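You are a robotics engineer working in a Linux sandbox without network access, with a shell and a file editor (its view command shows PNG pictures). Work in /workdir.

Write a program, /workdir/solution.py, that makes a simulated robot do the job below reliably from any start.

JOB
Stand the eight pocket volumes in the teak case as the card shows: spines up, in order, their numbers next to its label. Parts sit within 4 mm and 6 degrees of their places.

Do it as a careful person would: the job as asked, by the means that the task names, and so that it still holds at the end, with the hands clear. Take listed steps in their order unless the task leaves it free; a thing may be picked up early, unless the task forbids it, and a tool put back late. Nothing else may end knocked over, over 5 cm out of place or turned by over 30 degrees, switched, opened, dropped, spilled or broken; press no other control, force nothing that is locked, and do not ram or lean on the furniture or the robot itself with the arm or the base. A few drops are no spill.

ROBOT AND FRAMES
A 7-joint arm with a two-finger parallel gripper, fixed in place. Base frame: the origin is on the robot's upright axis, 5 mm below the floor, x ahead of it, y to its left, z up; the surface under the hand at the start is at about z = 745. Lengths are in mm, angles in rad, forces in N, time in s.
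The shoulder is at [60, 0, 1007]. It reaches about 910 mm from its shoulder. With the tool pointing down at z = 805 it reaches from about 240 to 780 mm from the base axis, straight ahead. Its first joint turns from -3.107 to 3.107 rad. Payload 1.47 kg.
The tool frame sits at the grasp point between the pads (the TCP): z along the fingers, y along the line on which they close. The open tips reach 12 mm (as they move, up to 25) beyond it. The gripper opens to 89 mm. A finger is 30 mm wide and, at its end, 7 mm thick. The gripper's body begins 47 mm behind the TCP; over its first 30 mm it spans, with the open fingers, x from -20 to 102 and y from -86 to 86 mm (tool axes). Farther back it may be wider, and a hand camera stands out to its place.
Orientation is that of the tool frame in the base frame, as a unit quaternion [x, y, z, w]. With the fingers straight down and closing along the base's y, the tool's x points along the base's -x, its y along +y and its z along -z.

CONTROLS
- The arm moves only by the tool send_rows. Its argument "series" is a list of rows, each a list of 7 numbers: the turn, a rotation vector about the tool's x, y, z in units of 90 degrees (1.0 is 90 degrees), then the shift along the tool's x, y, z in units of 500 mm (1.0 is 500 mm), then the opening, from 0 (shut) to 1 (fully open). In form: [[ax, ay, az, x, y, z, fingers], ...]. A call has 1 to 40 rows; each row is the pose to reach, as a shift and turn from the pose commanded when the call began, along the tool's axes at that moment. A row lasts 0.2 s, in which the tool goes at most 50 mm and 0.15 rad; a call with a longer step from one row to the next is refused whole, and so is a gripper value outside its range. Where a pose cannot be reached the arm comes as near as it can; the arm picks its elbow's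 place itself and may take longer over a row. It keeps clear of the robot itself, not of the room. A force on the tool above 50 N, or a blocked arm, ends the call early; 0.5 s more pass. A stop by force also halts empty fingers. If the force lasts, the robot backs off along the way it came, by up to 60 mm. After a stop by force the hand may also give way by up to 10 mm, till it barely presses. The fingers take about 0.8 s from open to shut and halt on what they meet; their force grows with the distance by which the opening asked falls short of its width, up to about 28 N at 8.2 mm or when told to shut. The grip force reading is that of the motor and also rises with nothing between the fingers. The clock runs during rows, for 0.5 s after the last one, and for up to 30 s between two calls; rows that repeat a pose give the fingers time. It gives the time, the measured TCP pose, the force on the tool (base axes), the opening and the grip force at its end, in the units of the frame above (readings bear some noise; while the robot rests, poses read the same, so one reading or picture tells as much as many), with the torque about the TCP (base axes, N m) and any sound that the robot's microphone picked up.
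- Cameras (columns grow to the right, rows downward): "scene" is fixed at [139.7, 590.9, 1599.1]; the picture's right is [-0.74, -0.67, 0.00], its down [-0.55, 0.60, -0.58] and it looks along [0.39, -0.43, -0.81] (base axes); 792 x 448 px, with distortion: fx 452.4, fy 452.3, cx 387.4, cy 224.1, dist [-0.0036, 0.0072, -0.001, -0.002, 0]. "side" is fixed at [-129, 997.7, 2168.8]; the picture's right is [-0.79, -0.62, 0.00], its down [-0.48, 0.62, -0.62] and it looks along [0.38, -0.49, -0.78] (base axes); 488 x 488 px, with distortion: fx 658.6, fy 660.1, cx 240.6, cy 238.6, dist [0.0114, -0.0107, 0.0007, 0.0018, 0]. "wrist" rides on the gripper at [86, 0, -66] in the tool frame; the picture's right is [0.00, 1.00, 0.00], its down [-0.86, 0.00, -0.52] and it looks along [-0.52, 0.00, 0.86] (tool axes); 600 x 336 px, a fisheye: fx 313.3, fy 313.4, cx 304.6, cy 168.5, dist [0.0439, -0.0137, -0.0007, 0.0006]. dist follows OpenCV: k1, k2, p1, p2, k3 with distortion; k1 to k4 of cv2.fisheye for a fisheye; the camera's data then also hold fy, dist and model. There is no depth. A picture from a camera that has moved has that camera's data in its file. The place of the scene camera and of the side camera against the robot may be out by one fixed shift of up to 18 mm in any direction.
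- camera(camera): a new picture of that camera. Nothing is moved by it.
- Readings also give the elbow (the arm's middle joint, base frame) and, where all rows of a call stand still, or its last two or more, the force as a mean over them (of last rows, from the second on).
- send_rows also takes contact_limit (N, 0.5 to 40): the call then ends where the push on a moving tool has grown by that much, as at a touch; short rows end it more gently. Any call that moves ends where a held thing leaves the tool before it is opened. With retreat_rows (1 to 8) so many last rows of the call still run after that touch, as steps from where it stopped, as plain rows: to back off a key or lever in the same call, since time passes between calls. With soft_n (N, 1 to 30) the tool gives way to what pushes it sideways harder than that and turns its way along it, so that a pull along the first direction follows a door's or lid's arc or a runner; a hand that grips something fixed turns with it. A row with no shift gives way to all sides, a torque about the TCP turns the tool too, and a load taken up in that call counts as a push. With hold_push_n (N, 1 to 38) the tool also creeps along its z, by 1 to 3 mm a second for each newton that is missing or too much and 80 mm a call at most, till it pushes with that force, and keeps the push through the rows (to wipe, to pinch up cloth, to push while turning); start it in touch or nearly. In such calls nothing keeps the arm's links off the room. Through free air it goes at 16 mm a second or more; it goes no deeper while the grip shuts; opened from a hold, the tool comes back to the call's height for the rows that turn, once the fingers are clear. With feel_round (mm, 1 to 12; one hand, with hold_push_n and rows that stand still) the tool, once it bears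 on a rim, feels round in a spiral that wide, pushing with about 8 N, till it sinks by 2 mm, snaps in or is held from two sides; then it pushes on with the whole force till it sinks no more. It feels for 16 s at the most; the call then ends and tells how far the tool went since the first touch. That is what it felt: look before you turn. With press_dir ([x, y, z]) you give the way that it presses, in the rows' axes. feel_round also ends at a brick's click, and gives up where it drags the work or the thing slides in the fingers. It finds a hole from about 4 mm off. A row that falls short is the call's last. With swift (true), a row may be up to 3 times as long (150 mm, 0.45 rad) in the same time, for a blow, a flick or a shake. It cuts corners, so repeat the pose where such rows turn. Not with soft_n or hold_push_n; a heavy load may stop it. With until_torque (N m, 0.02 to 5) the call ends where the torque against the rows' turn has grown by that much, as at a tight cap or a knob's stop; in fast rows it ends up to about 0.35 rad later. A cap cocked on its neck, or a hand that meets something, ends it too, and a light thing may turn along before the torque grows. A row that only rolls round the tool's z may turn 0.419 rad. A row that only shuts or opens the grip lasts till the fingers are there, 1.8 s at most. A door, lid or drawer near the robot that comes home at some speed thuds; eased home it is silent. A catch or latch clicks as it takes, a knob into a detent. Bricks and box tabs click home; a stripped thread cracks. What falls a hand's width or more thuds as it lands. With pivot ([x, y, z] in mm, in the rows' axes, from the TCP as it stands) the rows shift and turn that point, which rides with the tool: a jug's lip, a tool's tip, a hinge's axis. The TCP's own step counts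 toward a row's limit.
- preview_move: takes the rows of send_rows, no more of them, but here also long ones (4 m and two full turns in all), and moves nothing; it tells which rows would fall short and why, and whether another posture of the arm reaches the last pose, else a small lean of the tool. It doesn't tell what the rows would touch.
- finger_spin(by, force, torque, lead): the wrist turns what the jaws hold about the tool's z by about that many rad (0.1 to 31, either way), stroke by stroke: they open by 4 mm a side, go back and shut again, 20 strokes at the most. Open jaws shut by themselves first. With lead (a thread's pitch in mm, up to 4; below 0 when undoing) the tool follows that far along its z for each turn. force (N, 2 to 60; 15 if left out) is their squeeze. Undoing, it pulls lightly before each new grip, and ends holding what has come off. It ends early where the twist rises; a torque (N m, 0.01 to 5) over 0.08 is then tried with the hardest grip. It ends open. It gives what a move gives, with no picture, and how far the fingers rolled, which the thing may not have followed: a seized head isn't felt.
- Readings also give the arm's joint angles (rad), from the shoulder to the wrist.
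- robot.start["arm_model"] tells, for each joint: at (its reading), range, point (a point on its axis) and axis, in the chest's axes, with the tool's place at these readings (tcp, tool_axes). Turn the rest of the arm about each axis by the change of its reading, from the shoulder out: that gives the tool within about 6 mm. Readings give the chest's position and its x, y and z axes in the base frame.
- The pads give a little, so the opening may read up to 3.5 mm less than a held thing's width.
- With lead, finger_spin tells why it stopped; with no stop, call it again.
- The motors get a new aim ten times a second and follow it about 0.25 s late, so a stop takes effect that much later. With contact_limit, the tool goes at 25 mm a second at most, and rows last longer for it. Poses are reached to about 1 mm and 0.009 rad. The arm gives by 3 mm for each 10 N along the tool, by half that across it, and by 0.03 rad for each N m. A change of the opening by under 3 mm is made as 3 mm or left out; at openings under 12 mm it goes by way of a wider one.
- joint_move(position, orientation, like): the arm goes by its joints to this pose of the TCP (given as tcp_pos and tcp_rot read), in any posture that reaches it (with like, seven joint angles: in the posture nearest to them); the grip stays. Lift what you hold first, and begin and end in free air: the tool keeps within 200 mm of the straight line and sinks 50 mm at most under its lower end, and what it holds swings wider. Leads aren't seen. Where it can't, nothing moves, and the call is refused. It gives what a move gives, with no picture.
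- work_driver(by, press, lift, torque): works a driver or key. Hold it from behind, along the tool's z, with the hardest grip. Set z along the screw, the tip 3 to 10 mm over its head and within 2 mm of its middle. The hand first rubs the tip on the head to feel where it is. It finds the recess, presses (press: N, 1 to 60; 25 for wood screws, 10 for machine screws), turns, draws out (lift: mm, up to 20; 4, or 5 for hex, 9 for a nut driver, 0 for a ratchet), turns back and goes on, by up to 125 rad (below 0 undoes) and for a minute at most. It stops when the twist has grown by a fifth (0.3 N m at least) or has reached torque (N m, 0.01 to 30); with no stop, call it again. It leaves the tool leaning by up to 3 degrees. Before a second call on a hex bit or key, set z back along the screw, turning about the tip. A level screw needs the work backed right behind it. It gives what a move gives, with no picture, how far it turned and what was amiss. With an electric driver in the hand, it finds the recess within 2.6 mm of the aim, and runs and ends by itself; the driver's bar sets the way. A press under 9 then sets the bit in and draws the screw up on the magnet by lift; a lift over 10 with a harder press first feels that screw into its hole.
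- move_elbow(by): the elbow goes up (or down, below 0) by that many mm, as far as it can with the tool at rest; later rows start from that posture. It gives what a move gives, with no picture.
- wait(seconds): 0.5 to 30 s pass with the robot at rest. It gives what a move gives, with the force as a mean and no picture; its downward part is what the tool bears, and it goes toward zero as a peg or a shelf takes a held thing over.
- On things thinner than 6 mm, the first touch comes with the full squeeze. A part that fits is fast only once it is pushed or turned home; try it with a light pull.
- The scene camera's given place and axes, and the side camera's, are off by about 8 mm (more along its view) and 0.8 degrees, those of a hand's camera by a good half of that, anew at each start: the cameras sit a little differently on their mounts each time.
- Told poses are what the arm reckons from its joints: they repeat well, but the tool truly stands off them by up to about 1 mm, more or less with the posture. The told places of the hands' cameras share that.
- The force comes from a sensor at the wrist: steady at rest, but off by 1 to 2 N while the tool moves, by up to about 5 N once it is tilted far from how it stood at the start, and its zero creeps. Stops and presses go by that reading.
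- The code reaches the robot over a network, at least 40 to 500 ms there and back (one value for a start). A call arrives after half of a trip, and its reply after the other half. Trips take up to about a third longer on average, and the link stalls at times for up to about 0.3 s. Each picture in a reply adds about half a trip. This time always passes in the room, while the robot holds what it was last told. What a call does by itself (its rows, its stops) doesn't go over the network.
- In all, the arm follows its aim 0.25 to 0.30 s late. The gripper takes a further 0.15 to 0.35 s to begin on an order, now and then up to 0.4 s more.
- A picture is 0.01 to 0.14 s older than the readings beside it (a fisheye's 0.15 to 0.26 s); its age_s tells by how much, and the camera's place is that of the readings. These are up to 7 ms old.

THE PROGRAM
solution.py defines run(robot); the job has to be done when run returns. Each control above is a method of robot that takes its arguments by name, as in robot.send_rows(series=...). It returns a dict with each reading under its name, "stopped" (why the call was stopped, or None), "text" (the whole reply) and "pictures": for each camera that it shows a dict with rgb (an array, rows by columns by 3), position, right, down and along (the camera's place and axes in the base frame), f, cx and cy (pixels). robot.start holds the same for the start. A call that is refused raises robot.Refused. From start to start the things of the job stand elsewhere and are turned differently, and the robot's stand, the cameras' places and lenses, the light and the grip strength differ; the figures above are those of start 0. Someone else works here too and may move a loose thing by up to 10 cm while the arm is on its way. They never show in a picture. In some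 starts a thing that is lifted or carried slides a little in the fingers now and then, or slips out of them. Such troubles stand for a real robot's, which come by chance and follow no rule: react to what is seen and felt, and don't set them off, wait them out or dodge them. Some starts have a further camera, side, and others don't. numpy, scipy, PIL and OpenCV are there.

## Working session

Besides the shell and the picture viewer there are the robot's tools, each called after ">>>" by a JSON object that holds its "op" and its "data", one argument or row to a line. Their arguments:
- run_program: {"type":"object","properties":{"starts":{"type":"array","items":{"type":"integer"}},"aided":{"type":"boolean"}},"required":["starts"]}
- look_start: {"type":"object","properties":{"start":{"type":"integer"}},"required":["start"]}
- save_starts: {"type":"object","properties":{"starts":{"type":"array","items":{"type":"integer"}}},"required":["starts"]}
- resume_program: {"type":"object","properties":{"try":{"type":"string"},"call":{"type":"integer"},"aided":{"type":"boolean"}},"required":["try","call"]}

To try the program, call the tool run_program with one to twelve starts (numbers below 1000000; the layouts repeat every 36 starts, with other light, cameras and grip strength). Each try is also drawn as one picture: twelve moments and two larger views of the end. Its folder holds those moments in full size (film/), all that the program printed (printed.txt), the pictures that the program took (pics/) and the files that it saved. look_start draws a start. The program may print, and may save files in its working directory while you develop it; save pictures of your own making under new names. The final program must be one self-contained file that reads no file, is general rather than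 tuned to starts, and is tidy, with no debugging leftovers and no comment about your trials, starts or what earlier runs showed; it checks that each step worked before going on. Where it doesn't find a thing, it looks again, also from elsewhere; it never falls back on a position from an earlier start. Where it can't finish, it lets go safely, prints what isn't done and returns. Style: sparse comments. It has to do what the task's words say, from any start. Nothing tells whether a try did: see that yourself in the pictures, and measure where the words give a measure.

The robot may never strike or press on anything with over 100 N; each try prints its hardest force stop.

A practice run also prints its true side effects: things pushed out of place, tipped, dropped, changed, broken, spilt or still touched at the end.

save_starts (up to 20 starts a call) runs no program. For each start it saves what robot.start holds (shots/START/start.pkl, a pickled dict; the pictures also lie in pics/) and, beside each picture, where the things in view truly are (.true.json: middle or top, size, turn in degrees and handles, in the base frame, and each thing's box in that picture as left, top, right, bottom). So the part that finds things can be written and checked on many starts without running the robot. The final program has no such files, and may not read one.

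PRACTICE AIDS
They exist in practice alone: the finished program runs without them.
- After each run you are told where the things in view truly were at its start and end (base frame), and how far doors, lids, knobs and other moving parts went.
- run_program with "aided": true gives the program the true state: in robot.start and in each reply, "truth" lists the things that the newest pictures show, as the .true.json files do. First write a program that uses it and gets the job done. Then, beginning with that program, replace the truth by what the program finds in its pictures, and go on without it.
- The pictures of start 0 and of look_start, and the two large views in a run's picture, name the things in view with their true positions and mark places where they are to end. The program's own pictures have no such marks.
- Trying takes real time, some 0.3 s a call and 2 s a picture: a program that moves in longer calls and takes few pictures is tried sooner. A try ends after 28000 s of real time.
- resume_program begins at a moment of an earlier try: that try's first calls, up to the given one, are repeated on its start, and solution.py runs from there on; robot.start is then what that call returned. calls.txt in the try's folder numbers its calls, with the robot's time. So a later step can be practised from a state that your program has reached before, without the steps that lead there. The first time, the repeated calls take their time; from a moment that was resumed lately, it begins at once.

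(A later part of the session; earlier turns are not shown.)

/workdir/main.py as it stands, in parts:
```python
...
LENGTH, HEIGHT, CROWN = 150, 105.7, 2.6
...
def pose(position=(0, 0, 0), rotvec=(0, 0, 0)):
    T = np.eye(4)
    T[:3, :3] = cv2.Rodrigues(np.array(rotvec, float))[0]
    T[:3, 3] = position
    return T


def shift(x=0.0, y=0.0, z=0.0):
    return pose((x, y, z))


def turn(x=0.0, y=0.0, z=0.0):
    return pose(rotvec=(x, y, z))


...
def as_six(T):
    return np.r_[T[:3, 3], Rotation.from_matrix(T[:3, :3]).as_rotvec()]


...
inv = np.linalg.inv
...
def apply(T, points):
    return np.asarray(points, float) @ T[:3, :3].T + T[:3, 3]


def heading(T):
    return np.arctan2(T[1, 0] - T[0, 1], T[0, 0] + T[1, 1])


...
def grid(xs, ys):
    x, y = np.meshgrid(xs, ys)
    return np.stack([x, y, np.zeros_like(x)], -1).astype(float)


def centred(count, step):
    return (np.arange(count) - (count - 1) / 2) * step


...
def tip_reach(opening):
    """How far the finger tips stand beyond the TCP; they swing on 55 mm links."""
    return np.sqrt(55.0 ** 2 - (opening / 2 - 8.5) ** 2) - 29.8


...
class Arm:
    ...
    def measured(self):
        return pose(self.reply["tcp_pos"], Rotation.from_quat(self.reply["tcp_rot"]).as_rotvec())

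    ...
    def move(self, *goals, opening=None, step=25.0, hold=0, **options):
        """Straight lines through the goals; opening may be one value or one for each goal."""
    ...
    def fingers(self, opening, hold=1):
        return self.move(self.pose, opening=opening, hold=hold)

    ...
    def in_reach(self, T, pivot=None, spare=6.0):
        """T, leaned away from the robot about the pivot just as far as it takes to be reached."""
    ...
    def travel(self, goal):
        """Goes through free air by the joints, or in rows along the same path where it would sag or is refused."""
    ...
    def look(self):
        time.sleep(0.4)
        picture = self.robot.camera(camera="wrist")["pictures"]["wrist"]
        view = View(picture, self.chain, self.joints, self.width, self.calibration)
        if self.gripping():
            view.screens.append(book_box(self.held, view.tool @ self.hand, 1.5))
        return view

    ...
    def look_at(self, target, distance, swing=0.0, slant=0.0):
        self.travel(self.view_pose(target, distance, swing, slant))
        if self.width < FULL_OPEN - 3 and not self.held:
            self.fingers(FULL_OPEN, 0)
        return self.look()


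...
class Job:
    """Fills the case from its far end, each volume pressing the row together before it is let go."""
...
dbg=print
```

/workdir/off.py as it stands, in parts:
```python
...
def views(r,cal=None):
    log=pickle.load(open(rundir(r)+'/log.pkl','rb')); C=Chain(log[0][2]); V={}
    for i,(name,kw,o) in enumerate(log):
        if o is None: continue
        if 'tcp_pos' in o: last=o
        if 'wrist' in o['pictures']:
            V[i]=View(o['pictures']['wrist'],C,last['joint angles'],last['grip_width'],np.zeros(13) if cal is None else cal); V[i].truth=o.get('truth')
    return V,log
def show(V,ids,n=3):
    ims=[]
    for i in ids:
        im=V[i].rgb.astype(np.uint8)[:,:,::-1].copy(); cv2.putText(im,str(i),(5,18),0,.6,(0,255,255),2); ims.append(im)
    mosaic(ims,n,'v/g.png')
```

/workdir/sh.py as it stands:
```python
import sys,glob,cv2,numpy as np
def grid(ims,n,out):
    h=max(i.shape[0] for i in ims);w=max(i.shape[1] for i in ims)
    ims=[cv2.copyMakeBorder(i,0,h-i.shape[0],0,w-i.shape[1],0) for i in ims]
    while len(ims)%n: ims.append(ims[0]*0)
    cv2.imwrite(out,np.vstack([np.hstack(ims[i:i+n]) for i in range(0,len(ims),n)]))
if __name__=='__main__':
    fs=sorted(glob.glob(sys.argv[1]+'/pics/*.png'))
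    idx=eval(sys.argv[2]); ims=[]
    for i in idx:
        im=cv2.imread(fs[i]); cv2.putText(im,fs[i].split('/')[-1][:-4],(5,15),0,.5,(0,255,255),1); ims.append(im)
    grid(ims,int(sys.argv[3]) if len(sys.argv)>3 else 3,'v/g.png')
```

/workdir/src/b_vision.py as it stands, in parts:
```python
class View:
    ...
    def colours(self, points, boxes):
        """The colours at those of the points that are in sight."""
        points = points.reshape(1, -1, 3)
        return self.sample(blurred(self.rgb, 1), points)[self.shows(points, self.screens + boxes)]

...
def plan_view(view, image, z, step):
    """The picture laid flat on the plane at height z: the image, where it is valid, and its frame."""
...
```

```bash
cd /workdir && cat src/b_vision.py; cat mk.py dbg.py off.py ed.py st.py
```

```text
class View:
    """A wrist picture. Its pose is corrected by the calibration: six mount errors and seven joint offsets."""

    def __init__(self, picture, chain, joints, opening, calibration):
        self.rgb = np.asarray(picture["rgb"], np.float32)
        self.grey = cv2.cvtColor(self.rgb, cv2.COLOR_RGB2GRAY)
        axes = np.array([picture["right"], picture["down"], picture["along"]]).T
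        self.told = pose(picture["position"], Rotation.from_matrix(axes).as_rotvec())
        self.focal = np.array([picture["f"], picture.get("fy", picture["f"])])
        self.centre = np.array([picture["cx"], picture["cy"]])
        self.bend = np.r_[np.array(picture["dist"])[3::-1], 1.0]
        self.sway = chain.jacobian(np.array(joints), self.told)
        self.opening = opening
        self.correct(calibration)

    def pose_with(self, calibration):
        return self.told @ nudge(calibration[:6] + self.sway @ calibration[6:])

    def correct(self, calibration):
        self.pose = self.pose_with(calibration)
        self.eye = self.pose[:3, 3]
        self.tool = self.told @ nudge(self.sway @ calibration[6:]) @ inv(MOUNT)
        self.screens = finger_boxes(self.tool, self.opening, 2.0 if calibration.any() else 6.0)

    def pixels(self, points):
        local = apply(inv(self.pose), points)
        off = norm(local[..., :2], axis=-1) + 1e-9
        angle = np.minimum(np.arctan2(off, local[..., 2]), 1.5)
        radius = angle * np.polyval(self.bend, angle ** 2)
        return (local[..., :2] * (radius / off)[..., None] * self.focal + self.centre).astype(np.float32)

    def sample(self, image, points):
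        return cv2.remap(image, self.pixels(points), None, cv2.INTER_CUBIC, borderMode=cv2.BORDER_REPLICATE)

    def grain(self, point):
        """Millimetres to a pixel at this point."""
        return norm(point - self.eye) / self.focal[0]

    def shows(self, points, boxes):
        uv = self.pixels(points)
        seen = np.all((uv > 1) & (uv < np.array(self.grey.shape[::-1]) - 2), axis=-1)
        for T, half in boxes:
            eye = apply(inv(T), self.eye)
            ray = apply(inv(T), points) - eye + 1e-9
            a, b = (-half - eye) / ray, (half - eye) / ray
            enter, leave = np.minimum(a, b).max(-1), np.maximum(a, b).min(-1)
            seen &= ~((enter < leave) & (enter < 1) & (leave > 0))
        return seen

    def colours(self, points, boxes):
        """The colours at those of the points that are in sight."""
        points = points.reshape(1, -1, 3)
        return self.sample(blurred(self.rgb, 1), points)[self.shows(points, self.screens + boxes)]

    def sighting(self, model_point, seen_at, along, weight):
        """Says that the model point lies in the plane through the lens and a line that was seen."""
        normal = unit(np.cross(seen_at - self.eye, along)) @ self.pose[:3, :3]
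        return np.r_[model_point, normal * weight * self.focal[0]]


def misfit(camera, T, sightings):
    return np.sum(unit(apply(inv(camera) @ T, sightings[:, :3])) * sightings[:, 3:], axis=1)


def fit(view, sightings, guess, spread):
    six = solve(lambda x: (misfit(view.pose, guess @ nudge(x), sightings), x / np.array(spread)), 6, 5)
    return guess @ nudge(six)


def load_spines():
    art = cv2.imdecode(np.frombuffer(base64.b64decode(SPINE_ART), np.uint8), cv2.IMREAD_GRAYSCALE)
    strips = np.split(art[::-1].astype(np.float32), np.cumsum(list(THICK.values()))[:-1], axis=1)
    return {n: cv2.resize(s, None, fx=2, fy=2, interpolation=cv2.INTER_CUBIC) for n, s in zip(THICK, strips)}


def spine_surface(n, points):
    points = np.array(points, float)
    points[..., 2] = -CROWN * np.minimum(1, (2 * points[..., 0] / THICK[n]) ** 2)
    return points


def blurred(image, sigma):
    return cv2.GaussianBlur(image, (0, 0), sigma)


def match_spine(view, n, T, search, boxes):
    """Finds patches of volume n's spine within search mm of pose T: their sightings and correlations."""
    grain = view.grain(T[:3, 3])
    art = blurred(SPINES[n], max(0.7, 1.3 * grain))
    pad = int(2 * search)
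    points = apply(T, spine_surface(n, grid(centred(art.shape[1] + 2 * pad, 0.5), centred(300 + 2 * pad, 0.5))))
    picture = blurred(view.sample(view.grey, points), 1.3 if grain < 0.45 else 0.8)
    seen = view.shows(points[pad:-pad, [pad + 7, -pad - 8]], boxes).all(axis=1)
    dy, dx = np.gradient(art)
    sightings, scores = [], []
    for top in range(2, 263, 20):
        rows = slice(top, top + 36)
        slopes = np.c_[dx[rows, 4:-4].ravel(), dy[rows, 4:-4].ravel()]
        texture, ways = np.linalg.eigh(slopes.T @ slopes / len(slopes))
        if not seen[rows].all() or art[rows, 6:-6].std() < 12:
            continue
        score = cv2.matchTemplate(picture[top:top + 36 + 2 * pad, 4:-4], art[rows, 4:-4], cv2.TM_CCOEFF_NORMED)
        away = np.sum(grid(centred(2 * pad + 1, 1 / pad), centred(2 * pad + 1, 1 / pad)) ** 2, axis=-1)
        i, j = np.array(np.unravel_index((score - 0.03 * away)[1:-1, 1:-1].argmax(), (2 * pad - 1,) * 2)) + 1
        scores.append(score[i, j])
        if score[i, j] < 0.65:
            continue
        model = spine_surface(n, (0, (top + 18) / 2 - 75, 0))
        moved = 0.5 * np.array([j - pad + peak_offset(*score[i, j - 1:j + 2]),
                                i - pad + peak_offset(*score[i - 1:i + 2, j]), 0])
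        for strength, along in zip(texture, ways.T[::-1]):
            if strength > 0.15 * texture[1]:
                sightings.append(view.sighting(model, apply(T, model + moved), T[:3, :2] @ along, 1.0))
    return np.array(sightings).reshape(-1, 6), np.array(scores)


def track_spine(view, n, guess, spread, boxes=None, searches=(7, 2.5, 1.5)):
    """Refines the pose of volume n: the pose, a quality up to 1, and the sightings."""
    T, boxes = guess, view.screens if boxes is None else boxes
    for search in searches:
        sightings, scores = match_spine(view, n, T, search, boxes)
        if len(sightings) < 7:
            return guess, 0.0, sightings
        T = fit(view, sightings, guess, spread)
    agree = np.mean(np.abs(misfit(view.pose, T, sightings)) < 1.5)
    return T, float(scores.mean() * (0.7 + 0.3 * agree)), sightings


def plan_view(view, image, z, step):
    """The picture laid flat on the plane at height z: the image, where it is valid, and its frame."""
    ahead = view.pose[:3, 2]
    drop = view.eye[2] - z
    frame = pose(view.eye + ahead * drop / max(0.75, -ahead[2]))
    frame[2, 3] = z
    ticks = centred(2 * int(min(480, 1.35 * drop) / step), step)
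    points = apply(frame, grid(ticks, ticks))
    smooth = blurred(image, max(0.3, 0.4 * step * view.focal[0] / drop))
    return view.sample(smooth, points), view.shows(points, []), frame


def spun(image, angle):
    """The plan view as seen from its frame turned by this angle."""
    middle = (image.shape[0] - 1) / 2
    matrix = cv2.getRotationMatrix2D((middle, middle), np.degrees(angle), 1)
    return cv2.warpAffine(image, matrix, image.shape[1::-1])


def peaks(score, least, frame, step):
    tops = np.argwhere((score > least) & (score == cv2.dilate(score, np.ones((9, 9), np.uint8))))
    return [(score[i, j], frame @ shift(step * (j - (score.shape[1] - 1) / 2), step * (i - (score.shape[0] - 1) / 2)))
            for i, j in tops]


def strongest(found, apart, count):
    kept = []
    for _, T in sorted(found, key=lambda item: -item[0]):
        if len(kept) < count and all(norm(T[:2, 3] - other[:2, 3]) > apart for other in kept):
            kept.append(T)
    return kept


LOOSE = (15, 15, 25, 0.08, 0.02, 0.2)


def read_number(view, T):
    """Tells which volume's spine lies at T by its title part and numerals; None if that is unclear."""
    scores = {}
    for n, art in SPINES.items():
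        points = apply(T, spine_surface(n, grid(centred(42, 0.5), centred(300, 0.5)[42:232])))
        if not view.shows(points[::9, 6:-6:9], view.screens).all():
            return None
        art = blurred(art, max(0.7, 1.3 * view.grain(T[:3, 3])))[:, THICK[n] - 15:THICK[n] + 15]
        picture = blurred(view.sample(view.grey, points), 0.8)
        scores[n] = np.mean([cv2.matchTemplate(picture[a - 45:b - 39, c:42 - c], art[a:b, c:30 - c],
                                               cv2.TM_CCOEFF_NORMED).max()
                             for a, b, c in ((51, 81, 3), (94, 115, 6), (138, 228, 0))])
    second, best = sorted(scores, key=scores.get)[-2:]
    return best if scores[best] > 0.65 and scores[best] - scores[second] > 0.08 else None


def find_spines(view, z):
    """The volumes that stand spine up at about height z: number -> (pose, sightings)."""
    step = 2.0
    flat, valid, frame = plan_view(view, view.grey, z, step)
    dither = np.random.default_rng(0).normal(0, 8, flat.shape).astype(np.float32)
    common = np.mean([art[:, THICK[n] - 18:THICK[n] + 18] for n, art in SPINES.items()], axis=0)
    common = np.pad(np.pad(common, ((0, 0), (4, 4)), "edge"), ((0, 0), (4, 4)), constant_values=60)
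    common = cv2.resize(blurred(common, 1.5), (13, 75), interpolation=cv2.INTER_AREA)
    found = []
    for angle in np.radians(np.arange(0, 180, 4)):
        image = spun(flat * valid, angle) + dither
        for flip in (0, 1):
            score = cv2.matchTemplate(image, np.rot90(common, 2 * flip).copy(), cv2.TM_CCOEFF_NORMED)
            found += [(s, T @ turn(z=np.pi * flip)) for s, T in peaks(score, 0.45, frame @ turn(z=angle), step)]
    books = {}
    for guess in strongest(found, 13, 14):
        likeness = {n: match_spine(view, n, guess, 7, view.screens)[1] for n in THICK}
        n = max(THICK, key=lambda k: likeness[k].mean() if len(likeness[k]) else 0)
        T, quality, sightings = track_spine(view, n, guess, LOOSE)
        number = read_number(view, T) if quality > 0.6 else None
        if number not in (None, n):
            T, quality, sightings = track_spine(view, number, guess, LOOSE)
        if number and quality > max(0.75, books.get(number, (0, 0, 0))[2]):
            books[number] = (T, sightings, quality)
    return {n: book[:2] for n, book in books.items()}


def match_rim(view, T, search, boxes):
    """Finds the rim's edges within search mm of pose T: their sightings, and how many were looked for."""
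    offsets = centred(2 * int((search + 3) / 0.3) + 1, 0.3)
    eye = apply(inv(T), view.eye)
    shade = np.log(view.rgb + 25)
    sightings, tried = [], 0
    for axis, side, outer in itertools.product((0, 1), (-1, 1), (0, 1)):
        along = np.eye(3)[1 - axis]
        middle = np.eye(3)[axis] * side * (INNER[axis] + WALL * outer)
        off_rim = np.eye(3)[axis] * side * (1 if outer else -1)
        wall_width = (eye - middle) @ off_rim * RIM / (eye[2] + RIM)
        if -1 < wall_width < (14 if outer else 3):
            continue
        for place in centred(9 if axis else 8, 18):
            model = middle + along * place
            points = apply(T, model + offsets[:, None] * off_rim + centred(17, 1)[:, None, None] * along)
            if not view.shows(points[::8, len(offsets) // 2], boxes).all():
                continue
            tried += 1
            grain = view.grain(points[8, 0])
            profile = cv2.GaussianBlur(view.sample(shade, points).mean(0), (1, 0), 0.1, sigmaY=2 * grain)
            slope = np.gradient(profile, axis=0) * grain / 0.3
            light = slope @ (0.3, 0.59, 0.11)
            edge = np.hypot(light, 0.7 * (slope[:, 0] - slope[:, 1])) if outer else np.abs(light)
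            tops = [i for i in range(10, len(edge) - 10) if edge[i - 1] < edge[i] >= edge[i + 1]
                    and edge[i] > max(0.012, 0.4 * edge[5:-5].max())]
            if tops:
                i = tops[0]
                seen_at = model + off_rim * (offsets[i] + 0.3 * peak_offset(*edge[i - 1:i + 2]))
                weight = min(1.0, edge[i] / 0.04) * (0.5 if outer and wall_width > 0 else 0.8)
                sightings.append(view.sighting(model, apply(T, seen_at), T[:3, :3] @ along, weight))
    return np.array(sightings).reshape(-1, 6), tried


def track_case(view, guess, lift, boxes=(), searches=(6, 2.5, 1.5)):
    """Refines the case's pose, its height within about lift mm: the pose, a quality up to 1, and the sightings."""
    T = guess
    for search in searches:
        sightings, tried = match_rim(view, T, search, view.screens + list(boxes))
        if len(sightings) < 10:
            return guess, 0.0, sightings
        T = fit(view, sightings, guess, (20, 20, lift, 0.002, 0.002, 0.2))
    good = sightings[np.abs(misfit(view.pose, T, sightings)) < 0.8]
    at_ends = np.sum(np.abs(good[:, 0]) > INNER[0] - 1)
    return levelled(T), len(good) / tried * (min(at_ends, len(good) - at_ends) >= 3), sightings


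def track_row(view, guess, row, boxes):
    """The case's pose from the volumes that stand in it, trimmed by what shows of its rim; None if they aren't there."""
    T = guess
    for search in (7, 2.5, 1.5):
        matches = [(place, *match_spine(view, n, T @ place, search, view.screens)) for n, place in row.items()]
        sightings = np.concatenate([np.c_[apply(place, seen[:, :3]), seen[:, 3:]] for place, seen, _ in matches])
        if len(sightings) < 12:
            return None
        T = fit(view, sightings, guess, (20, 20, 0.3, 0.0003, 0.0003, 0.2))
    likeness = np.concatenate([scores for _, _, scores in matches])
    if np.mean(likeness > 0.75) < 0.6 or np.mean(np.abs(misfit(view.pose, T, sightings)) < 1.5) < 0.7:
        return None
    screens = view.screens + boxes + [book_box(n, T @ place, 0.5) for n, place in row.items()]
    rim = match_rim(view, T, 2.0, screens)[0]
    return levelled(fit(view, rim, T, (0.4, 0.4, 0.2, 0.001, 0.001, 0.003)) if len(rim) >= 5 else T)


def woodiness(rgb):
    red, green, blue = np.moveaxis(np.maximum(rgb, 0) + 3, -1, 0)
    return ((red > 1.12 * green) & (red < 2.9 * green) & (blue < 1.05 * green) & (blue < 0.75 * red)).astype(np.float32)


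def find_case(view, z, boxes, empty):
    """The case with its rim at about height z, either way round: (pose, sightings) or None."""
    step = 3.0
    flat, valid, frame = plan_view(view, view.rgb, z, step)
    layers = np.dstack([np.log(np.maximum(flat, 0) + 25), woodiness(flat) * valid])
    found = []
    for angle in np.radians(np.arange(0, 180, 3)):
        image = spun(layers, angle)
        score = 0
        for axis in (0, 1):
            size = (1, 49) if axis == 0 else (59, 1)
            smooth = cv2.blur(image, size)
            edge = np.sqrt(np.minimum(norm(np.gradient(smooth[..., :3], axis=1 - axis), axis=2) / 0.15, 1))
            edge = cv2.dilate(edge, np.ones((3, 3), np.uint8)) + edge
            for side in (-1, 1):
                for layer, out in ((edge / 32, 0), (edge / 32, WALL), (smooth[..., 3] / 8, WALL / 2)):
                    score = score + np.roll(layer, side * int(round((INNER[axis] + out) / step + 0.01)), 1 - axis)
        found += peaks(score, 0.55, frame @ turn(z=angle), step)
    best, result = 0, None
    for guess in strongest(found, 8, 6):
        T, quality, sightings = track_case(view, guess, 10, boxes, (6, 4, 2.5, 1.5))
        if quality < 0.6 or len(sightings) < 24:
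            continue
        ring = [[(INNER[0] + 6) * x, (INNER[1] + 6) * y, 0] for s in np.linspace(-1, 1, 12)
                for x, y in ((s, 1), (s, -1), (1, s), (-1, s))]
        rim, inside = (view.colours(apply(T, points), boxes) for points in (ring, grid(centred(16, 10), centred(13, 10))))
        bare = np.mean(inside[:, 1] < 1.6 * np.median(rim[:, 1])) > 0.85
        if woodiness(rim).mean() > 0.8 and (bare or not empty) and quality * len(sightings) > best:
            best, result = quality * len(sightings), (T, sightings)
    return result


def label_evidence(view, case, boxes):
    """Above zero if this picture puts the pale label on the case's -y wall, below zero if on the other."""
    evidence = 0.0
    for side in (-1, 1):
        wall = case @ shift(0, side * (INNER[1] + WALL), 0) @ turn(x=np.pi / 2)
        points = apply(wall, grid(centred(40, 4), np.arange(-28, -15, 3)))
        seen = view.shows(points, view.screens + list(boxes))
        facing = side * unit(view.eye - points[2, 20]) @ case[:3, 1]
        if facing > 0.2 and seen.mean() > 0.25:
            colour = view.sample(view.rgb, points)[seen] + 5
            rim = apply(case, grid(centred(40, 4), [side * (INNER[1] + WALL / 2)]))
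            wood = np.median(view.sample(view.rgb, rim)[0], axis=0) + 5
            pale = np.mean((colour[:, 2] > 1.25 * wood[2]) & (colour[:, 1] / colour[:, 0] > 1.15 * wood[1] / wood[0]))
            evidence -= side * facing * seen.mean() * np.clip((pale - 0.25) * 4, -1, 2)
    return evidence


CALIBRATION_SPREAD = np.r_[[5.0] * 3, [0.008] * 3, [0.002] * 7]
FREEDOM = {"case": (50, 50, 50, 0.0005, 0.0005, 1), "held": (0.1, 50, 50, 0.1, 0.002, 0.001)}


def calibrate(records):
    """Adjusts the calibration so that all (view, name, pose, sightings) records agree on where things stand.

    The pose of a "held" volume is in the tool's frame.
    """
    things, links = [], []
    for view, name, T, sightings in records:
        same = [k for k, (other, U) in enumerate(things)
                if other == name != "held" and norm(T[:2, 3] - U[:2, 3]) < 35 and T[:3, 0] @ U[:3, 0] > 0.999]
        if not same:
            things.append((name, T if name == "held" else levelled(T)))
        links.append((view, same[-1] if same else len(things) - 1, sightings))
    spread = np.concatenate([CALIBRATION_SPREAD] + [FREEDOM.get(name, (50, 50, 50, 0.05, 0.01, 1)) for name, _ in things])

    def residuals(x):
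        cameras = {view: view.pose_with(x[:13]) for view in {link[0] for link in links}}
        poses = [T @ nudge(six) for (_, T), six in zip(things, x[13:].reshape(-1, 6))]
        return np.concatenate([misfit(MOUNT @ nudge(x[:6]) if things[k][0] == "held" else cameras[view], poses[k], s)
                               for view, k, s in links]), 2 * x / spread

    x = solve(residuals, len(spread), 7)
    return x[:13], float(np.percentile(np.abs(residuals(x)[0]), 90))

import glob,sys,re
s=''.join(open(f).read() for f in sorted(glob.glob('src/[a-y]_*.py')))
s=s.rstrip('\n')+'\n\n\n# The print on the eight spines, 8 to 1 as on the card: a grey JPEG with one pixel to the millimetre.\nSPINE_ART = """\n'+open('art.txt').read()+'\n"""\nSPINES = load_spines()\n'
open('main.py','w').write(s+'dbg=print\n')
if sys.argv[1:]: open('solution.py','w').write(s+'dbg=print\n'+''.join(open(f).read() for f in sys.argv[1:]))
else: open('solution.py','w').write(re.sub(r'(?m)^ *dbg\(.*\n','',s))


import pickle as _pk
np.set_printoptions(suppress=True, linewidth=170)
_run = run
class _Spy:
    def __init__(s, r):
        s._r = r; s.start = r.start; s.Refused = r.Refused; s.log = [('start', {}, r.start)]; s.n = 0
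    def __getattr__(s, name):
        def call(**kw):
            s.n += 1
            try:
                o = getattr(s._r, name)(**kw)
            except s.Refused as e:
                print(f'#{s.n} {name} REFUSED {e}'); s.log.append((name, kw, None)); raise
            s.log.append((name, kw, o))
            if 'tcp_pos' in o:
                print(f"#{s.n} {name[:4]} t{o['t']} {o['tcp_pos']} F{[round(x, 1) for x in o.get('mean force', o['ft_force'])]} T{o['ft_torque']} g{o['grip_width']}/{o['gripper_force']}".replace(', ', ','), (o['stopped'] or '')[:90], *[f'{k}={v}' for k, v in o.items() if k not in s.start and not k.startswith(('joints allow', 'stopped', 'mean'))])
            else:
                print(f'#{s.n} {name}')
            return o
        return call
def run(robot):
    spy = _Spy(robot)
    import sys; so = sys.stdout; sys.stdout = open('out.txt', 'w')
    try:
        _run(spy)
    except Exception:
        import traceback; print('CRASH', traceback.format_exc()[-700:])
    finally:
        _pk.dump(spy.log, open('log.pkl', 'wb'))
        sys.stdout.close(); sys.stdout = so
import pickle,glob
from main import *
from sh import grid as mosaic
np.set_printoptions(precision=4,suppress=True,linewidth=170)
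def rundir(r): return f'runs/{r[0]:03d}_start{r[1]}' if isinstance(r,tuple) else glob.glob(f'runs/{r:03d}_*')[0]
def views(r,cal=None):
    log=pickle.load(open(rundir(r)+'/log.pkl','rb')); C=Chain(log[0][2]); V={}
    for i,(name,kw,o) in enumerate(log):
        if o is None: continue
        if 'tcp_pos' in o: last=o
        if 'wrist' in o['pictures']:
            V[i]=View(o['pictures']['wrist'],C,last['joint angles'],last['grip_width'],np.zeros(13) if cal is None else cal); V[i].truth=o.get('truth')
    return V,log
def show(V,ids,n=3):
    ims=[]
    for i in ids:
        im=V[i].rgb.astype(np.uint8)[:,:,::-1].copy(); cv2.putText(im,str(i),(5,18),0,.6,(0,255,255),2); ims.append(im)
    mosaic(ims,n,'v/g.png')
def ed(f,*pairs):
    s=open(f).read()
    for a,b in zip(pairs[::2],pairs[1::2]):
        assert s.count(a)==1,(s.count(a),a)
        s=s.replace(a,b)
    open(f,'w').write(s)
# summary of runs: troubles and outcome
import sys,glob,re
for r in range(int(sys.argv[1]),int(sys.argv[-1])+1):
    for d in glob.glob(f'runs/{r:03d}_*'):
        L=open(d+'/out.txt').read().splitlines(); out=[]; n='';b=''
        for l in L:
            if l.startswith('#'): n=l.split()[0]
            if l.startswith('pick'): b=l.split()[1]
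            if l.startswith(('Retry','Giving','Not done','All eight','CRASH','regain','flat','press','  poor','  short')) or 'Error' in l: out.append(n+' '+l.replace('Retrying: ','')[:75])
            if re.match(r'pick . 0\.[0-7]',l): out.append(n+' '+l[:11])
            m=re.match(r'  held \S+ \d+ \[(.*)\]',l)
            if m:
                v=[float(x) for x in m.group(1).split()]
                if abs(v[2])>2 or abs(v[1])>2 or abs(v[3])>.02: out.append(f'slid{b}({v[1]:.0f},{v[2]:.0f},{v[3]:.2f})')
        row=[l for l in L if l.startswith('  row')]
        print(d[5:],'|',' | '.join(out),'|',row[-1][6:row[-1].index(']')+1] if row else '')
```

```bash
cd /workdir && cat runs/015_start11/out.txt | cut -c1-150 | head -60; ls shots; cat shots/11/pics/*scene.true.json | head -c 2500
```

```text
#1 send t0.9 [127.8,383.8,1097.6] F[0.1,-0.1,0.2] T[0.03,0.01,0.0] g89.0/0.1 
#2 join t3.7 [485.5,262.9,1126.2] F[-0.2,0.5,0.0] T[-0.08,-0.01,-0.04] g89.0/0.0 
#3 camera
seen [2, 5, 8]
   and 0 (array([312., 411., 810.]), 37)
#4 join t9.4 [67.2,540.8,1114.7] F[-0.2,0.3,-0.2] T[-0.04,0.01,-0.01] g89.0/0.0 
#5 camera
seen [7, 1]
   and 0 None
#6 join t14.4 [297.7,417.0,1114.3] F[-0.1,-0.1,0.2] T[-0.04,0.0,-0.02] g89.0/0.0 
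#7 camera
seen [7, 1, 6]
   and 0 (array([313., 413., 811.]), 68)
#8 join t20.9 [2.0,697.8,1115.2] F[-0.3,0.3,0.0] T[-0.06,-0.02,-0.03] g89.0/0.0 
#9 camera
seen []
   and 0 None
#10 join t26.5 [-135.3,483.5,1115.4] F[0.2,0.6,-0.3] T[-0.07,0.05,0.01] g89.0/0.0 
#11 camera
seen [7]
   and 0 None
#12 join t32.3 [491.5,89.8,1114.5] F[0.0,0.0,0.1] T[-0.01,0.02,-0.01] g89.0/0.2 
#13 camera
seen [4, 2, 8]
   and 0 (array([312., 410., 811.]), 30)
#14 join t38.0 [228.0,297.0,1114.7] F[-0.4,0.1,0.3] T[-0.05,-0.02,-0.03] g89.0/0.0 
#15 camera
seen [2, 5, 6, 4, 8, 1]
   and 0 (array([312., 413., 810.]), 60)
#16 join t44.3 [233.8,638.1,1112.9] F[-0.1,0.3,0.1] T[-0.07,0.01,-0.01] g89.0/0.1 
#17 camera
seen [1, 6]
   and 0 None
#18 join t49.8 [542.1,452.9,1115.6] F[-0.4,0.2,0.1] T[-0.05,-0.03,-0.03] g89.0/0.1 
#19 camera
seen []
   and 0 None
#20 join t55.1 [-3.0,335.3,1114.7] F[-0.3,0.4,-0.3] T[-0.04,0.0,-0.02] g89.0/0.0 
#21 camera
seen [1, 6]
   and 0 (array([311., 414., 810.]), 53)
#22 join t61.0 [366.3,149.9,1113.0] F[-0.3,0.1,0.2] T[-0.05,0.0,-0.03] g89.0/0.1 
#23 camera
seen [2, 5, 4, 8, 6, 1]
   and 0 (array([312., 413., 809.]), 57)
#24 joint_move REFUSED it found no way there; nothing moved
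#25 send t72.8 [-250.6,450.0,1116.6] F[0.3,0.3,0.1] T[-0.05,0.05,0.02] g89.0/0.0  out of reach, approached as far as the arm can=row 24 (row 24: the a
CRASH , in run
    _run(spy)
    ~~~~^^^^^
  File "solution.py", line 1261, in _run
    scene.survey()
    ~~~~~~~~~~~~^^
  File "solution.py", line 731, in survey
    for view in self.sweep():
                ~~~~~~~~~~^^
  File "solution.py", line 725, in sweep
    yield self.arm.look_at(self.spot(swing, radius), 380)
          ~~~~~~~~~~~~~~~~^^^^^^^^^^^^^^^^^^^^^^^^^^^^^^^
  File "solution.py", line 649, in look_at
0
1
10
11
119
12
13
14
15
16
17
18
19
2
20
21
22
23
24
25
26
27
28
29
3
30
31
32
33
34
35
4
47
5
55
6
7
8
83
9
91
{"time_s": 0.0, "things": [{"name": "teak book case", "centre": [313.0, 411.0, 781.0], "size": [207.0, 177.0, 80.0], "yaw": 63.0, "tilt": 0, "foot_top_z": [741.0, 821.0], "box": [330, 175, 462, 306]}, {"name": "pocket volume", "centre": [30.0, 749.0, 754.0], "size": [26.0, 150.0, 103.0], "yaw": 143.0, "tilt": 90, "foot_top_z": [741.0, 767.0], "box": [279, 95, 341, 139]}, {"name": "pocket volume", "centre": [135.0, 618.0, 802.0], "size": [21.0, 150.0, 103.0], "yaw": 128.0, "tilt": 0, "foot_top_z": [751.0, 854.0], "box": [301, 117, 367, 175]}, {"name": "pocket volume", "centre": [168.0, 575.0, 802.0], "size": [24.0, 150.0, 103.0], "yaw": -52.0, "tilt": 0, "foot_top_z": [751.0, 854.0], "box": [310, 132, 378, 192]}, {"name": "pocket volume", "centre": [201.0, 532.0, 802.0], "size": [25.0, 150.0, 103.0], "yaw": -52.0, "tilt": 0, "foot_top_z": [751.0, 854.0], "box": [320, 148, 389, 209]}, {"name": "pocket volume", "centre": [486.0, 295.0, 802.0], "size": [19.0, 150.0, 103.0], "yaw": -60.0, "tilt": 0, "foot_top_z": [751.0, 854.0], "box": [438, 268, 521, 324]}, {"name": "pocket volume", "centre": [513.0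, 248.0, 802.0], "size": [20.0, 150.0, 103.0], "yaw": 120.0, "tilt": 0, "foot_top_z": [751.0, 854.0], "box": [448, 293, 537, 350]}, {"name": "pocket volume", "centre": [540.0, 202.0, 802.0], "size": [23.0, 150.0, 103.0], "yaw": -60.0, "tilt": 0, "foot_top_z": [751.0, 854.0], "box": [460, 319, 552, 378]}, {"name": "pocket volume", "centre": [566.0, 155.0, 802.0], "size": [22.0, 150.0, 103.0], "yaw": -60.0, "tilt": 0, "foot_top_z": [751.0, 854.0], "box": [473, 348, 570, 407]}, {"name": "sorting stand", "centre": [152.0, 596.0, 760.0], "size": [205.0, 130.0, 38.0], "yaw": -52.0, "tilt": 0, "foot_top_z": [741.0, 779.0], "box": [301, 150, 382, 213]}]}
```

```bash
cd /workdir && python3 -c "
from off import *
V,log=views(15); print(list(V)); show(V,[5,9,11,17],2)"
```

```text
[0, 3, 5, 7, 9, 11, 13, 15, 17, 19, 21, 23]
```

View /workdir/v/g.png

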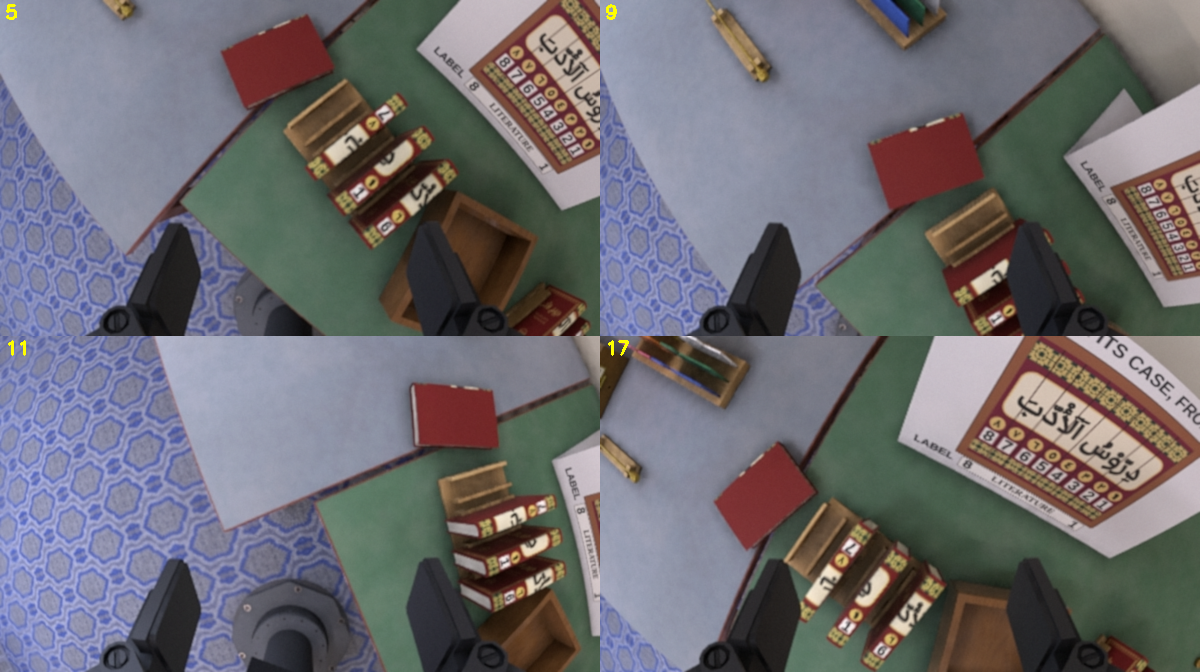

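```bash
cd /workdir && cat > x1.py <<'EOF'

def _run(robot):
    job=Job(robot); arm,scene=job.arm,job.scene
    c=np.array([30,749,767.])
    for d,sw,sl in ((260,0,0.3),(220,-1.2,0.5),(220,1.2,0.5),(200,0,0.0),(200,-2.2,0.6)):
        arm.look_at(c,d,sw,sl)
    out=np.radians(-37)
    def tool(p): return arm.in_reach(pose(p)@turn(z=out)@turn(x=np.pi)@shift(z=-tip_reach(0)),np.array(p),12)
    T=tool(c)
    arm.travel(arm.in_reach(shift(z=150)@T)); arm.fingers(0)
    arm.move(shift(z=20)@T,step=10)
    arm.look()
    arm.move(shift(z=-5)@T,step=3,contact_limit=3)
    P=arm.pose
    arm.move(shift(z=-3)@P,hold=3)
    d=-np.array([np.cos(out),np.sin(out),0])
    for k in range(1,9): arm.move(pose(d*k*1.5)@shift(z=-3)@P,hold=3)
    arm.look()
    arm.move(arm.in_reach(shift(z=100)@P))
EOF
python3 mk.py dbg.py x1.py
```

```text
(no output)
```

>>> {"op": "run_program", "data": {
  "starts": [11],
  "aided": true
}}

```text
start 11: the program ran to its end; ended at 43 s after 26 calls; force stops 0; side effects: none; picture: runs/016_start11/film.png
truly, at the start (base frame, mm): teak book case middle [313.0, 411.0, 781.0], turned 63.0 degrees; pocket volume middle [30.0, 749.0, 754.0], turned 143.0 degrees; pocket volume middle [135.0, 618.0, 802.0], turned 128.0 degrees; pocket volume middle [168.0, 575.0, 802.0], turned -52.0 degrees; pocket volume middle [201.0, 532.0, 802.0], turned -52.0 degrees; pocket volume middle [486.0, 295.0, 802.0], turned -60.0 degrees; pocket volume middle [513.0, 248.0, 802.0], turned 120.0 degrees; pocket volume middle [540.0, 202.0, 802.0], turned -60.0 degrees; pocket volume middle [566.0, 155.0, 802.0], turned -60.0 degrees; sorting stand middle [152.0, 596.0, 760.0], turned -52.0 degrees
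truly, at the end (base frame, mm): teak book case middle [313.0, 411.0, 781.0], turned 63.0 degrees; pocket volume middle [29.0, 750.0, 754.0], turned 150.0 degrees; pocket volume middle [135.0, 618.0, 802.0], turned 128.0 degrees; pocket volume middle [168.0, 575.0, 802.0], turned -52.0 degrees; pocket volume middle [201.0, 532.0, 802.0], turned -52.0 degrees; pocket volume middle [486.0, 295.0, 802.0], turned -60.0 degrees; pocket volume middle [513.0, 248.0, 802.0], turned 120.0 degrees; pocket volume middle [540.0, 202.0, 802.0], turned -60.0 degrees; pocket volume middle [566.0, 155.0, 802.0], turned -60.0 degrees; sorting stand middle [152.0, 596.0, 760.0], turned -52.0 degrees; blue guide board middle [-60.0, 989.0, 794.0], turned -45.0 degrees; green guide board middle [-38.0, 1010.0, 794.0], turned -45.0 degrees; white guide board middle [-17.0, 1031.0, 794.0], turned -45.0 degrees; slotted stand middle [-95.0, 1066.0, 752.0], turned -45.0 degrees; brass drawer rod middle [-325.0, 950.0, 763.0], turned -45.0 degrees; rod cradle middle [-311.0, 936.0, 754.0], turned -45.0 degrees
```

```bash
cd /workdir && cut -c1-170 runs/016_start11/out.txt | tail -17; python3 -c "
from off import *
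V,log=views(16); print(list(V)); show(V,list(V)[1:7],2)"
```

```text
#10 camera
#11 join t18.3 [30.9,745.5,940.2] F[1.0,-0.2,-0.2] T[0.02,0.1,0.02] g89.0/0.1 
#12 send t20.2 [29.6,745.6,941.6] F[-0.1,0.0,0.1] T[-0.04,-0.01,0.0] g0.0/21.1 
#13 send t23.8 [30.0,745.0,810.6] F[0.0,0.6,0.5] T[-0.11,0.02,0.0] g0.0/20.7 
#14 camera
#15 send t26.9 [29.7,745.6,792.3] F[-0.2,0.2,0.5] T[-0.05,-0.02,0.0] g0.0/20.6 stopped in row 9: the force on the tool changed by as much as was asked; the commanded pos
#16 send t28.4 [29.7,745.9,792.2] F[-0.1,-1.3,4.0] T[-0.11,-0.06,-0.01] g0.0/20.5 
#17 send t29.9 [29.6,745.9,792.2] F[0.8,-1.4,4.2] T[-0.13,-0.09,-0.02] g0.0/21.0 
#18 send t31.4 [29.3,747.0,792.2] F[1.6,-1.8,4.6] T[-0.14,-0.08,0.0] g0.0/20.3 
#19 send t32.9 [28.2,748.2,792.3] F[1.3,-2.1,5.1] T[-0.17,-0.08,0.0] g0.0/20.5 
#20 send t34.3 [26.9,749.5,792.5] F[1.5,-1.9,5.0] T[-0.15,-0.17,-0.01] g0.0/20.2 
#21 send t35.8 [26.5,749.9,792.1] F[1.7,-2.0,5.2] T[-0.16,-0.12,-0.01] g0.0/20.7 
#22 send t37.3 [24.8,750.7,792.4] F[1.9,-1.2,4.7] T[-0.13,-0.17,0.0] g0.0/20.8 
#23 send t38.8 [23.3,751.6,792.3] F[2.0,-2.0,5.2] T[-0.12,-0.08,0.0] g0.0/20.7 
#24 send t40.3 [22.2,752.2,792.1] F[2.0,-2.1,5.5] T[-0.16,-0.12,-0.01] g0.0/21.1 
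#25 camera
#26 send t42.7 [30.1,745.4,892.4] F[0.4,0.7,0.4] T[-0.11,0.06,0.02] g0.0/20.7 
[0, 2, 4, 6, 8, 10, 14, 25]
```

View /workdir/v/g.png

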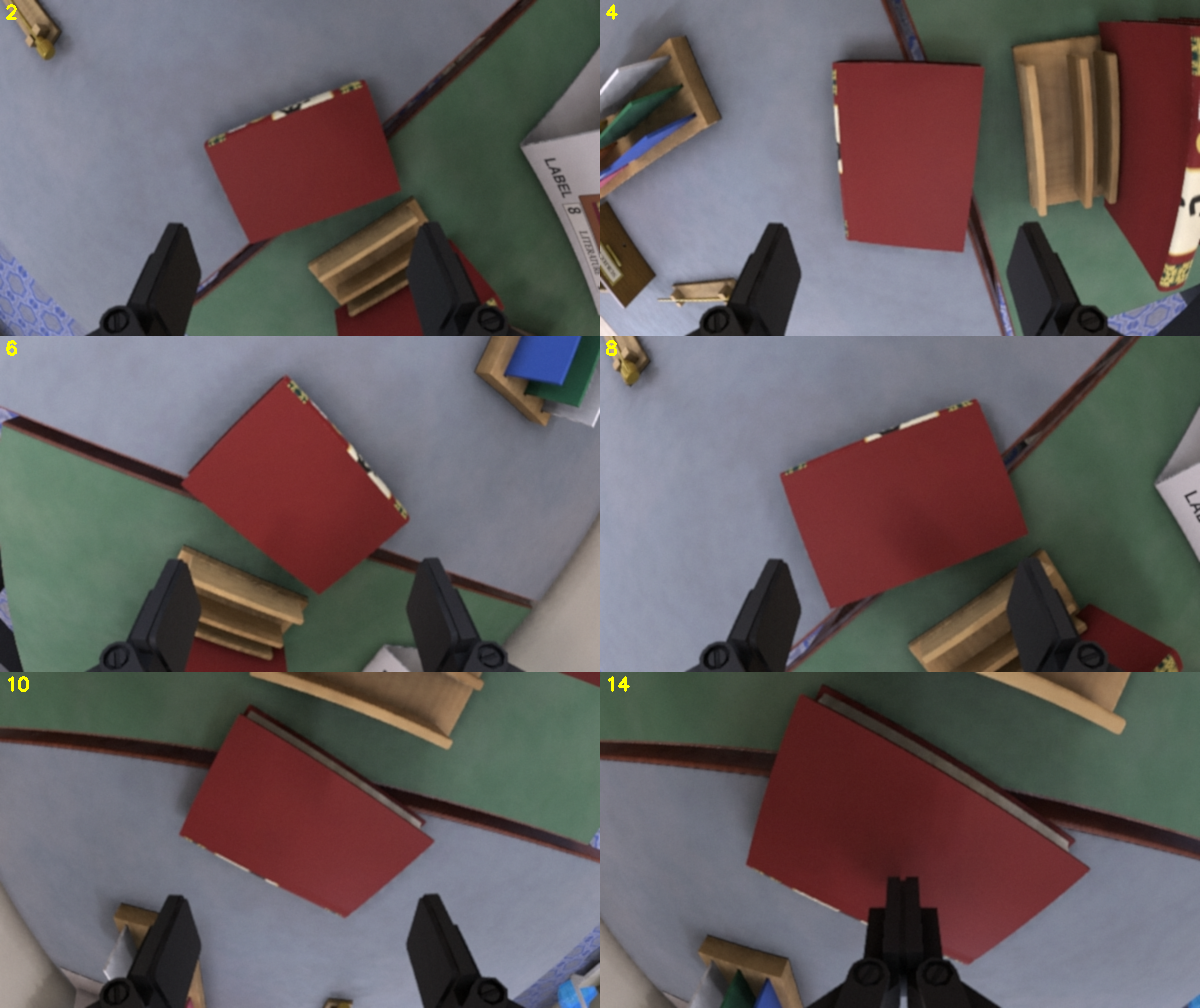

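```bash
cd /workdir && cat >> src/b_vision.py <<'EOF'

def find_covers(view, z):
    """Volumes that lie flat with their cover at about height z: frames on the covers' middles, x towards the pages."""
    step = 1.0
    flat, valid, frame = plan_view(view, view.rgb, z, step)
    red, green, blue = np.moveaxis(np.maximum(flat, 0) + 3, -1, 0)
    maroon = (valid & (red > 1.7 * green) & (blue > 0.72 * green)).astype(np.uint8)
    maroon = cv2.morphologyEx(maroon, cv2.MORPH_OPEN, cv2.getStructuringElement(cv2.MORPH_ELLIPSE, (21, 21)))
    covers = []
    for outline in cv2.findContours(maroon, cv2.RETR_EXTERNAL, cv2.CHAIN_APPROX_NONE)[0]:
        middle, size, angle = cv2.minAreaRect(outline)
        dbg('cover', np.round(size), round(cv2.contourArea(outline) / np.prod(size), 2))
        if abs(max(size) - LENGTH) < 18 and abs(min(size) - HEIGHT) < 18 and cv2.contourArea(outline) > 0.88 * np.prod(size):
            T = frame @ shift(*step * (np.array(middle) - (len(flat) - 1) / 2))
            T = T @ turn(z=np.radians(angle) + np.pi / 2 * (size[0] > size[1]))
            covers.append(T)
    return covers

EOF
python3 mk.py dbg.py x1.py; python3 -c "
from off import *
V,log=views(16)
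for i in (2,4,6,8,10):
    for T in find_covers(V[i],767): print(i,T[:3,3].round(1),np.degrees(heading(T)).round(1), np.median(V[i].colours(apply(T,grid(centred(8,10),centred(12,10))),[]),0))
"
```

```text
cover [145. 101.] 0.92
cover [86. 69.] 0.65
2 [ 29.9 750.7 767. ] 114.1 [107.8188  41.1745  41.4196]
cover [144.  99.] 0.93
cover [218.  77.] 0.74
4 [ 33.  749.8 767. ] 113.6 [129.4494  54.8842  56.0694]
cover [146.  99.] 0.92
cover [80. 49.] 0.68
6 [ 29.  749.1 767. ] 113.5 [120.944   43.0606  43.2286]
cover [142.  98.] 0.94
cover [ 35. 106.] 0.77
8 [ 30.1 749.2 767. ] 113.2 [109.9421  41.1521  41.3166]
cover [142.  95.] 0.95
10 [ 33.7 748.3 767. ] 113.2 [114.4962  44.4632  45.3808]
```

```bash
cd /workdir && cat > x1.py <<'EOF'

def _run(robot):
    job=Job(robot); arm,scene=job.arm,job.scene
    t=26; d=3; lam=0.08
    E=pose((30,749,767),(0,0,np.radians(-66.6)))@shift(x=51.5)
    def tool(x,z):
        P=E@shift(x,0,z)
        return P@turn(y=lam)@turn(x=np.pi)@shift(15,0,-tip_reach(0))
    T0=arm.in_reach(tool(-d,-t),apply(E,(-d,0,-t)),12)
    print('lean',as_six(inv(tool(-d,-t))@T0).round(2))
    def at(x,z): return pose(E[:3,:3]@(x+d,0,z+t))@T0
    arm.travel(arm.in_reach(at(-d,200))); arm.fingers(0)
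    arm.move(at(-d,12),step=10)
    arm.move(at(-d,-5),step=2,contact_limit=3)
    z0=(arm.measured()-at(-d,0))[2,3]; print('touch',z0)
    for dz in (3,6,9): arm.move(at(-d,z0-dz),hold=2)
    arm.look()
    for a in np.radians(np.arange(8,90,8)):
        r=t-9*np.interp(a,(0.2,0.7,1.4),(1,0.3,0.15))
        arm.move(at(r*np.sin(a)-d*np.cos(a),z0-t+r*np.cos(a)+d*np.sin(a)),step=2,hold=2)
        p=E[:3,:3].T@(arm.measured()-at(0,z0-t))[:3,3]; F=E[:3,:3].T@arm.reply['mean force']
        print('>',round(np.degrees(a)),p.round(1),F.round(1))
        if round(np.degrees(a))%16==8: arm.look()
    arm.move(pose(E[:3,:3]@(4,0,10))@arm.pose,arm.in_reach(pose(E[:3,:3]@(4,0,140))@arm.pose),step=10)
    arm.look()
EOF
python3 mk.py dbg.py x1.py
```

```text
(no output)
```

>>> {"op": "run_program", "data": {
  "starts": [11],
  "aided": true
}}

```text
start 11: the program ran to its end; ended at 49 s after 27 calls; force stops 1, the hardest at 52 N; side effects: none; picture: runs/017_start11/film.png
truly, at the start (base frame, mm): teak book case middle [313.0, 411.0, 781.0], turned 63.0 degrees; pocket volume middle [30.0, 749.0, 754.0], turned 143.0 degrees; pocket volume middle [135.0, 618.0, 802.0], turned 128.0 degrees; pocket volume middle [168.0, 575.0, 802.0], turned -52.0 degrees; pocket volume middle [201.0, 532.0, 802.0], turned -52.0 degrees; pocket volume middle [486.0, 295.0, 802.0], turned -60.0 degrees; pocket volume middle [513.0, 248.0, 802.0], turned 120.0 degrees; pocket volume middle [540.0, 202.0, 802.0], turned -60.0 degrees; pocket volume middle [566.0, 155.0, 802.0], turned -60.0 degrees; sorting stand middle [152.0, 596.0, 760.0], turned -52.0 degrees
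truly, at the end (base frame, mm): teak book case middle [313.0, 411.0, 781.0], turned 63.0 degrees; pocket volume middle [30.0, 749.0, 754.0], turned 143.0 degrees; pocket volume middle [136.0, 606.0, 802.0], turned 130.0 degrees; pocket volume middle [171.0, 564.0, 802.0], turned -51.0 degrees; pocket volume middle [205.0, 522.0, 802.0], turned -51.0 degrees; pocket volume middle [486.0, 295.0, 802.0], turned -60.0 degrees; pocket volume middle [513.0, 248.0, 802.0], turned 120.0 degrees; pocket volume middle [540.0, 202.0, 802.0], turned -60.0 degrees; pocket volume middle [566.0, 155.0, 802.0], turned -60.0 degrees; sorting stand middle [154.0, 585.0, 760.0], turned -51.0 degrees; blue guide board middle [-60.0, 989.0, 794.0], turned -45.0 degrees; green guide board middle [-38.0, 1010.0, 794.0], turned -45.0 degrees; white guide board middle [-17.0, 1031.0, 794.0], turned -45.0 degrees; picture card middle [480.0, 701.0, 873.0], turned -43.0 degrees
```

```bash
cd /workdir && cut -c1-130 runs/017_start11/out.txt | head -10;  grep -E '^>|CRASH|Err' runs/017_start11/out.txt; python3 -c "
from off import *
V,log=views(17); print(list(V)); show(V,list(V)[1:],3)"
```

```text
lean [0. 0. 0. 0. 0. 0.]
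#1 join t5.9 [56.2,689.3,990.6] F[-0.1,0.2,0.1] T[-0.03,-0.02,0.01] g89.0/0.0 
#2 send t8.2 [56.2,689.3,990.3] F[-0.3,0.1,0.1] T[-0.01,-0.02,0.0] g0.0/21.4 
#3 send t12.7 [55.9,688.5,802.1] F[-0.2,0.1,0.0] T[-0.02,-0.01,0.0] g0.0/21.7 
#4 send t14.4 [55.5,688.8,796.2] F[-0.1,-0.3,0.7] T[0.01,-0.01,0.0] g0.0/21.6 stopped in row 5: the force on the tool changed by a
touch 5.937991656897566
#5 send t15.7 [55.9,689.1,795.7] F[-1.2,-0.9,3.9] T[-0.28,-0.16,-0.08] g0.0/21.8 
#6 send t16.9 [55.7,689.6,795.4] F[-1.0,-0.8,6.2] T[-0.53,-0.28,-0.09] g0.0/21.1 
#7 send t18.2 [55.6,689.8,794.4] F[-1.4,-1.1,9.5] T[-0.79,-0.41,-0.11] g0.0/21.3 
#8 camera
> 8 [-2.2  0.3 24.2] [-1.9 -0.8  8.6]
> 16 [ 0.7  0.9 25. ] [-1.9  0.2  7.7]
> 24 [ 4.2  1.5 25.5] [-2.   0.7  7.3]
> 32 [ 7.6  1.2 25.5] [-2.1  0.1  6.6]
> 40 [11.   1.  25.3] [-3.1  0.6  6.5]
> 48 [12.8  1.  25.5] [-5.3  1.   7.2]
> 56 [13.3  0.9 25.5] [-9.2  1.3  8.5]
> 64 [13.6  0.6 25.3] [-10.4   1.5  11.4]
> 72 [15.8 -0.1 25.2] [-21.    2.7  24.4]
> 80 [11.3  7.5 24.4] [-3.5 -9.2 47. ]
> 88 [16.4  1.2 27.2] [-5.2  0.4 25. ]
[0, 8, 10, 13, 16, 19, 22, 25, 27]
```

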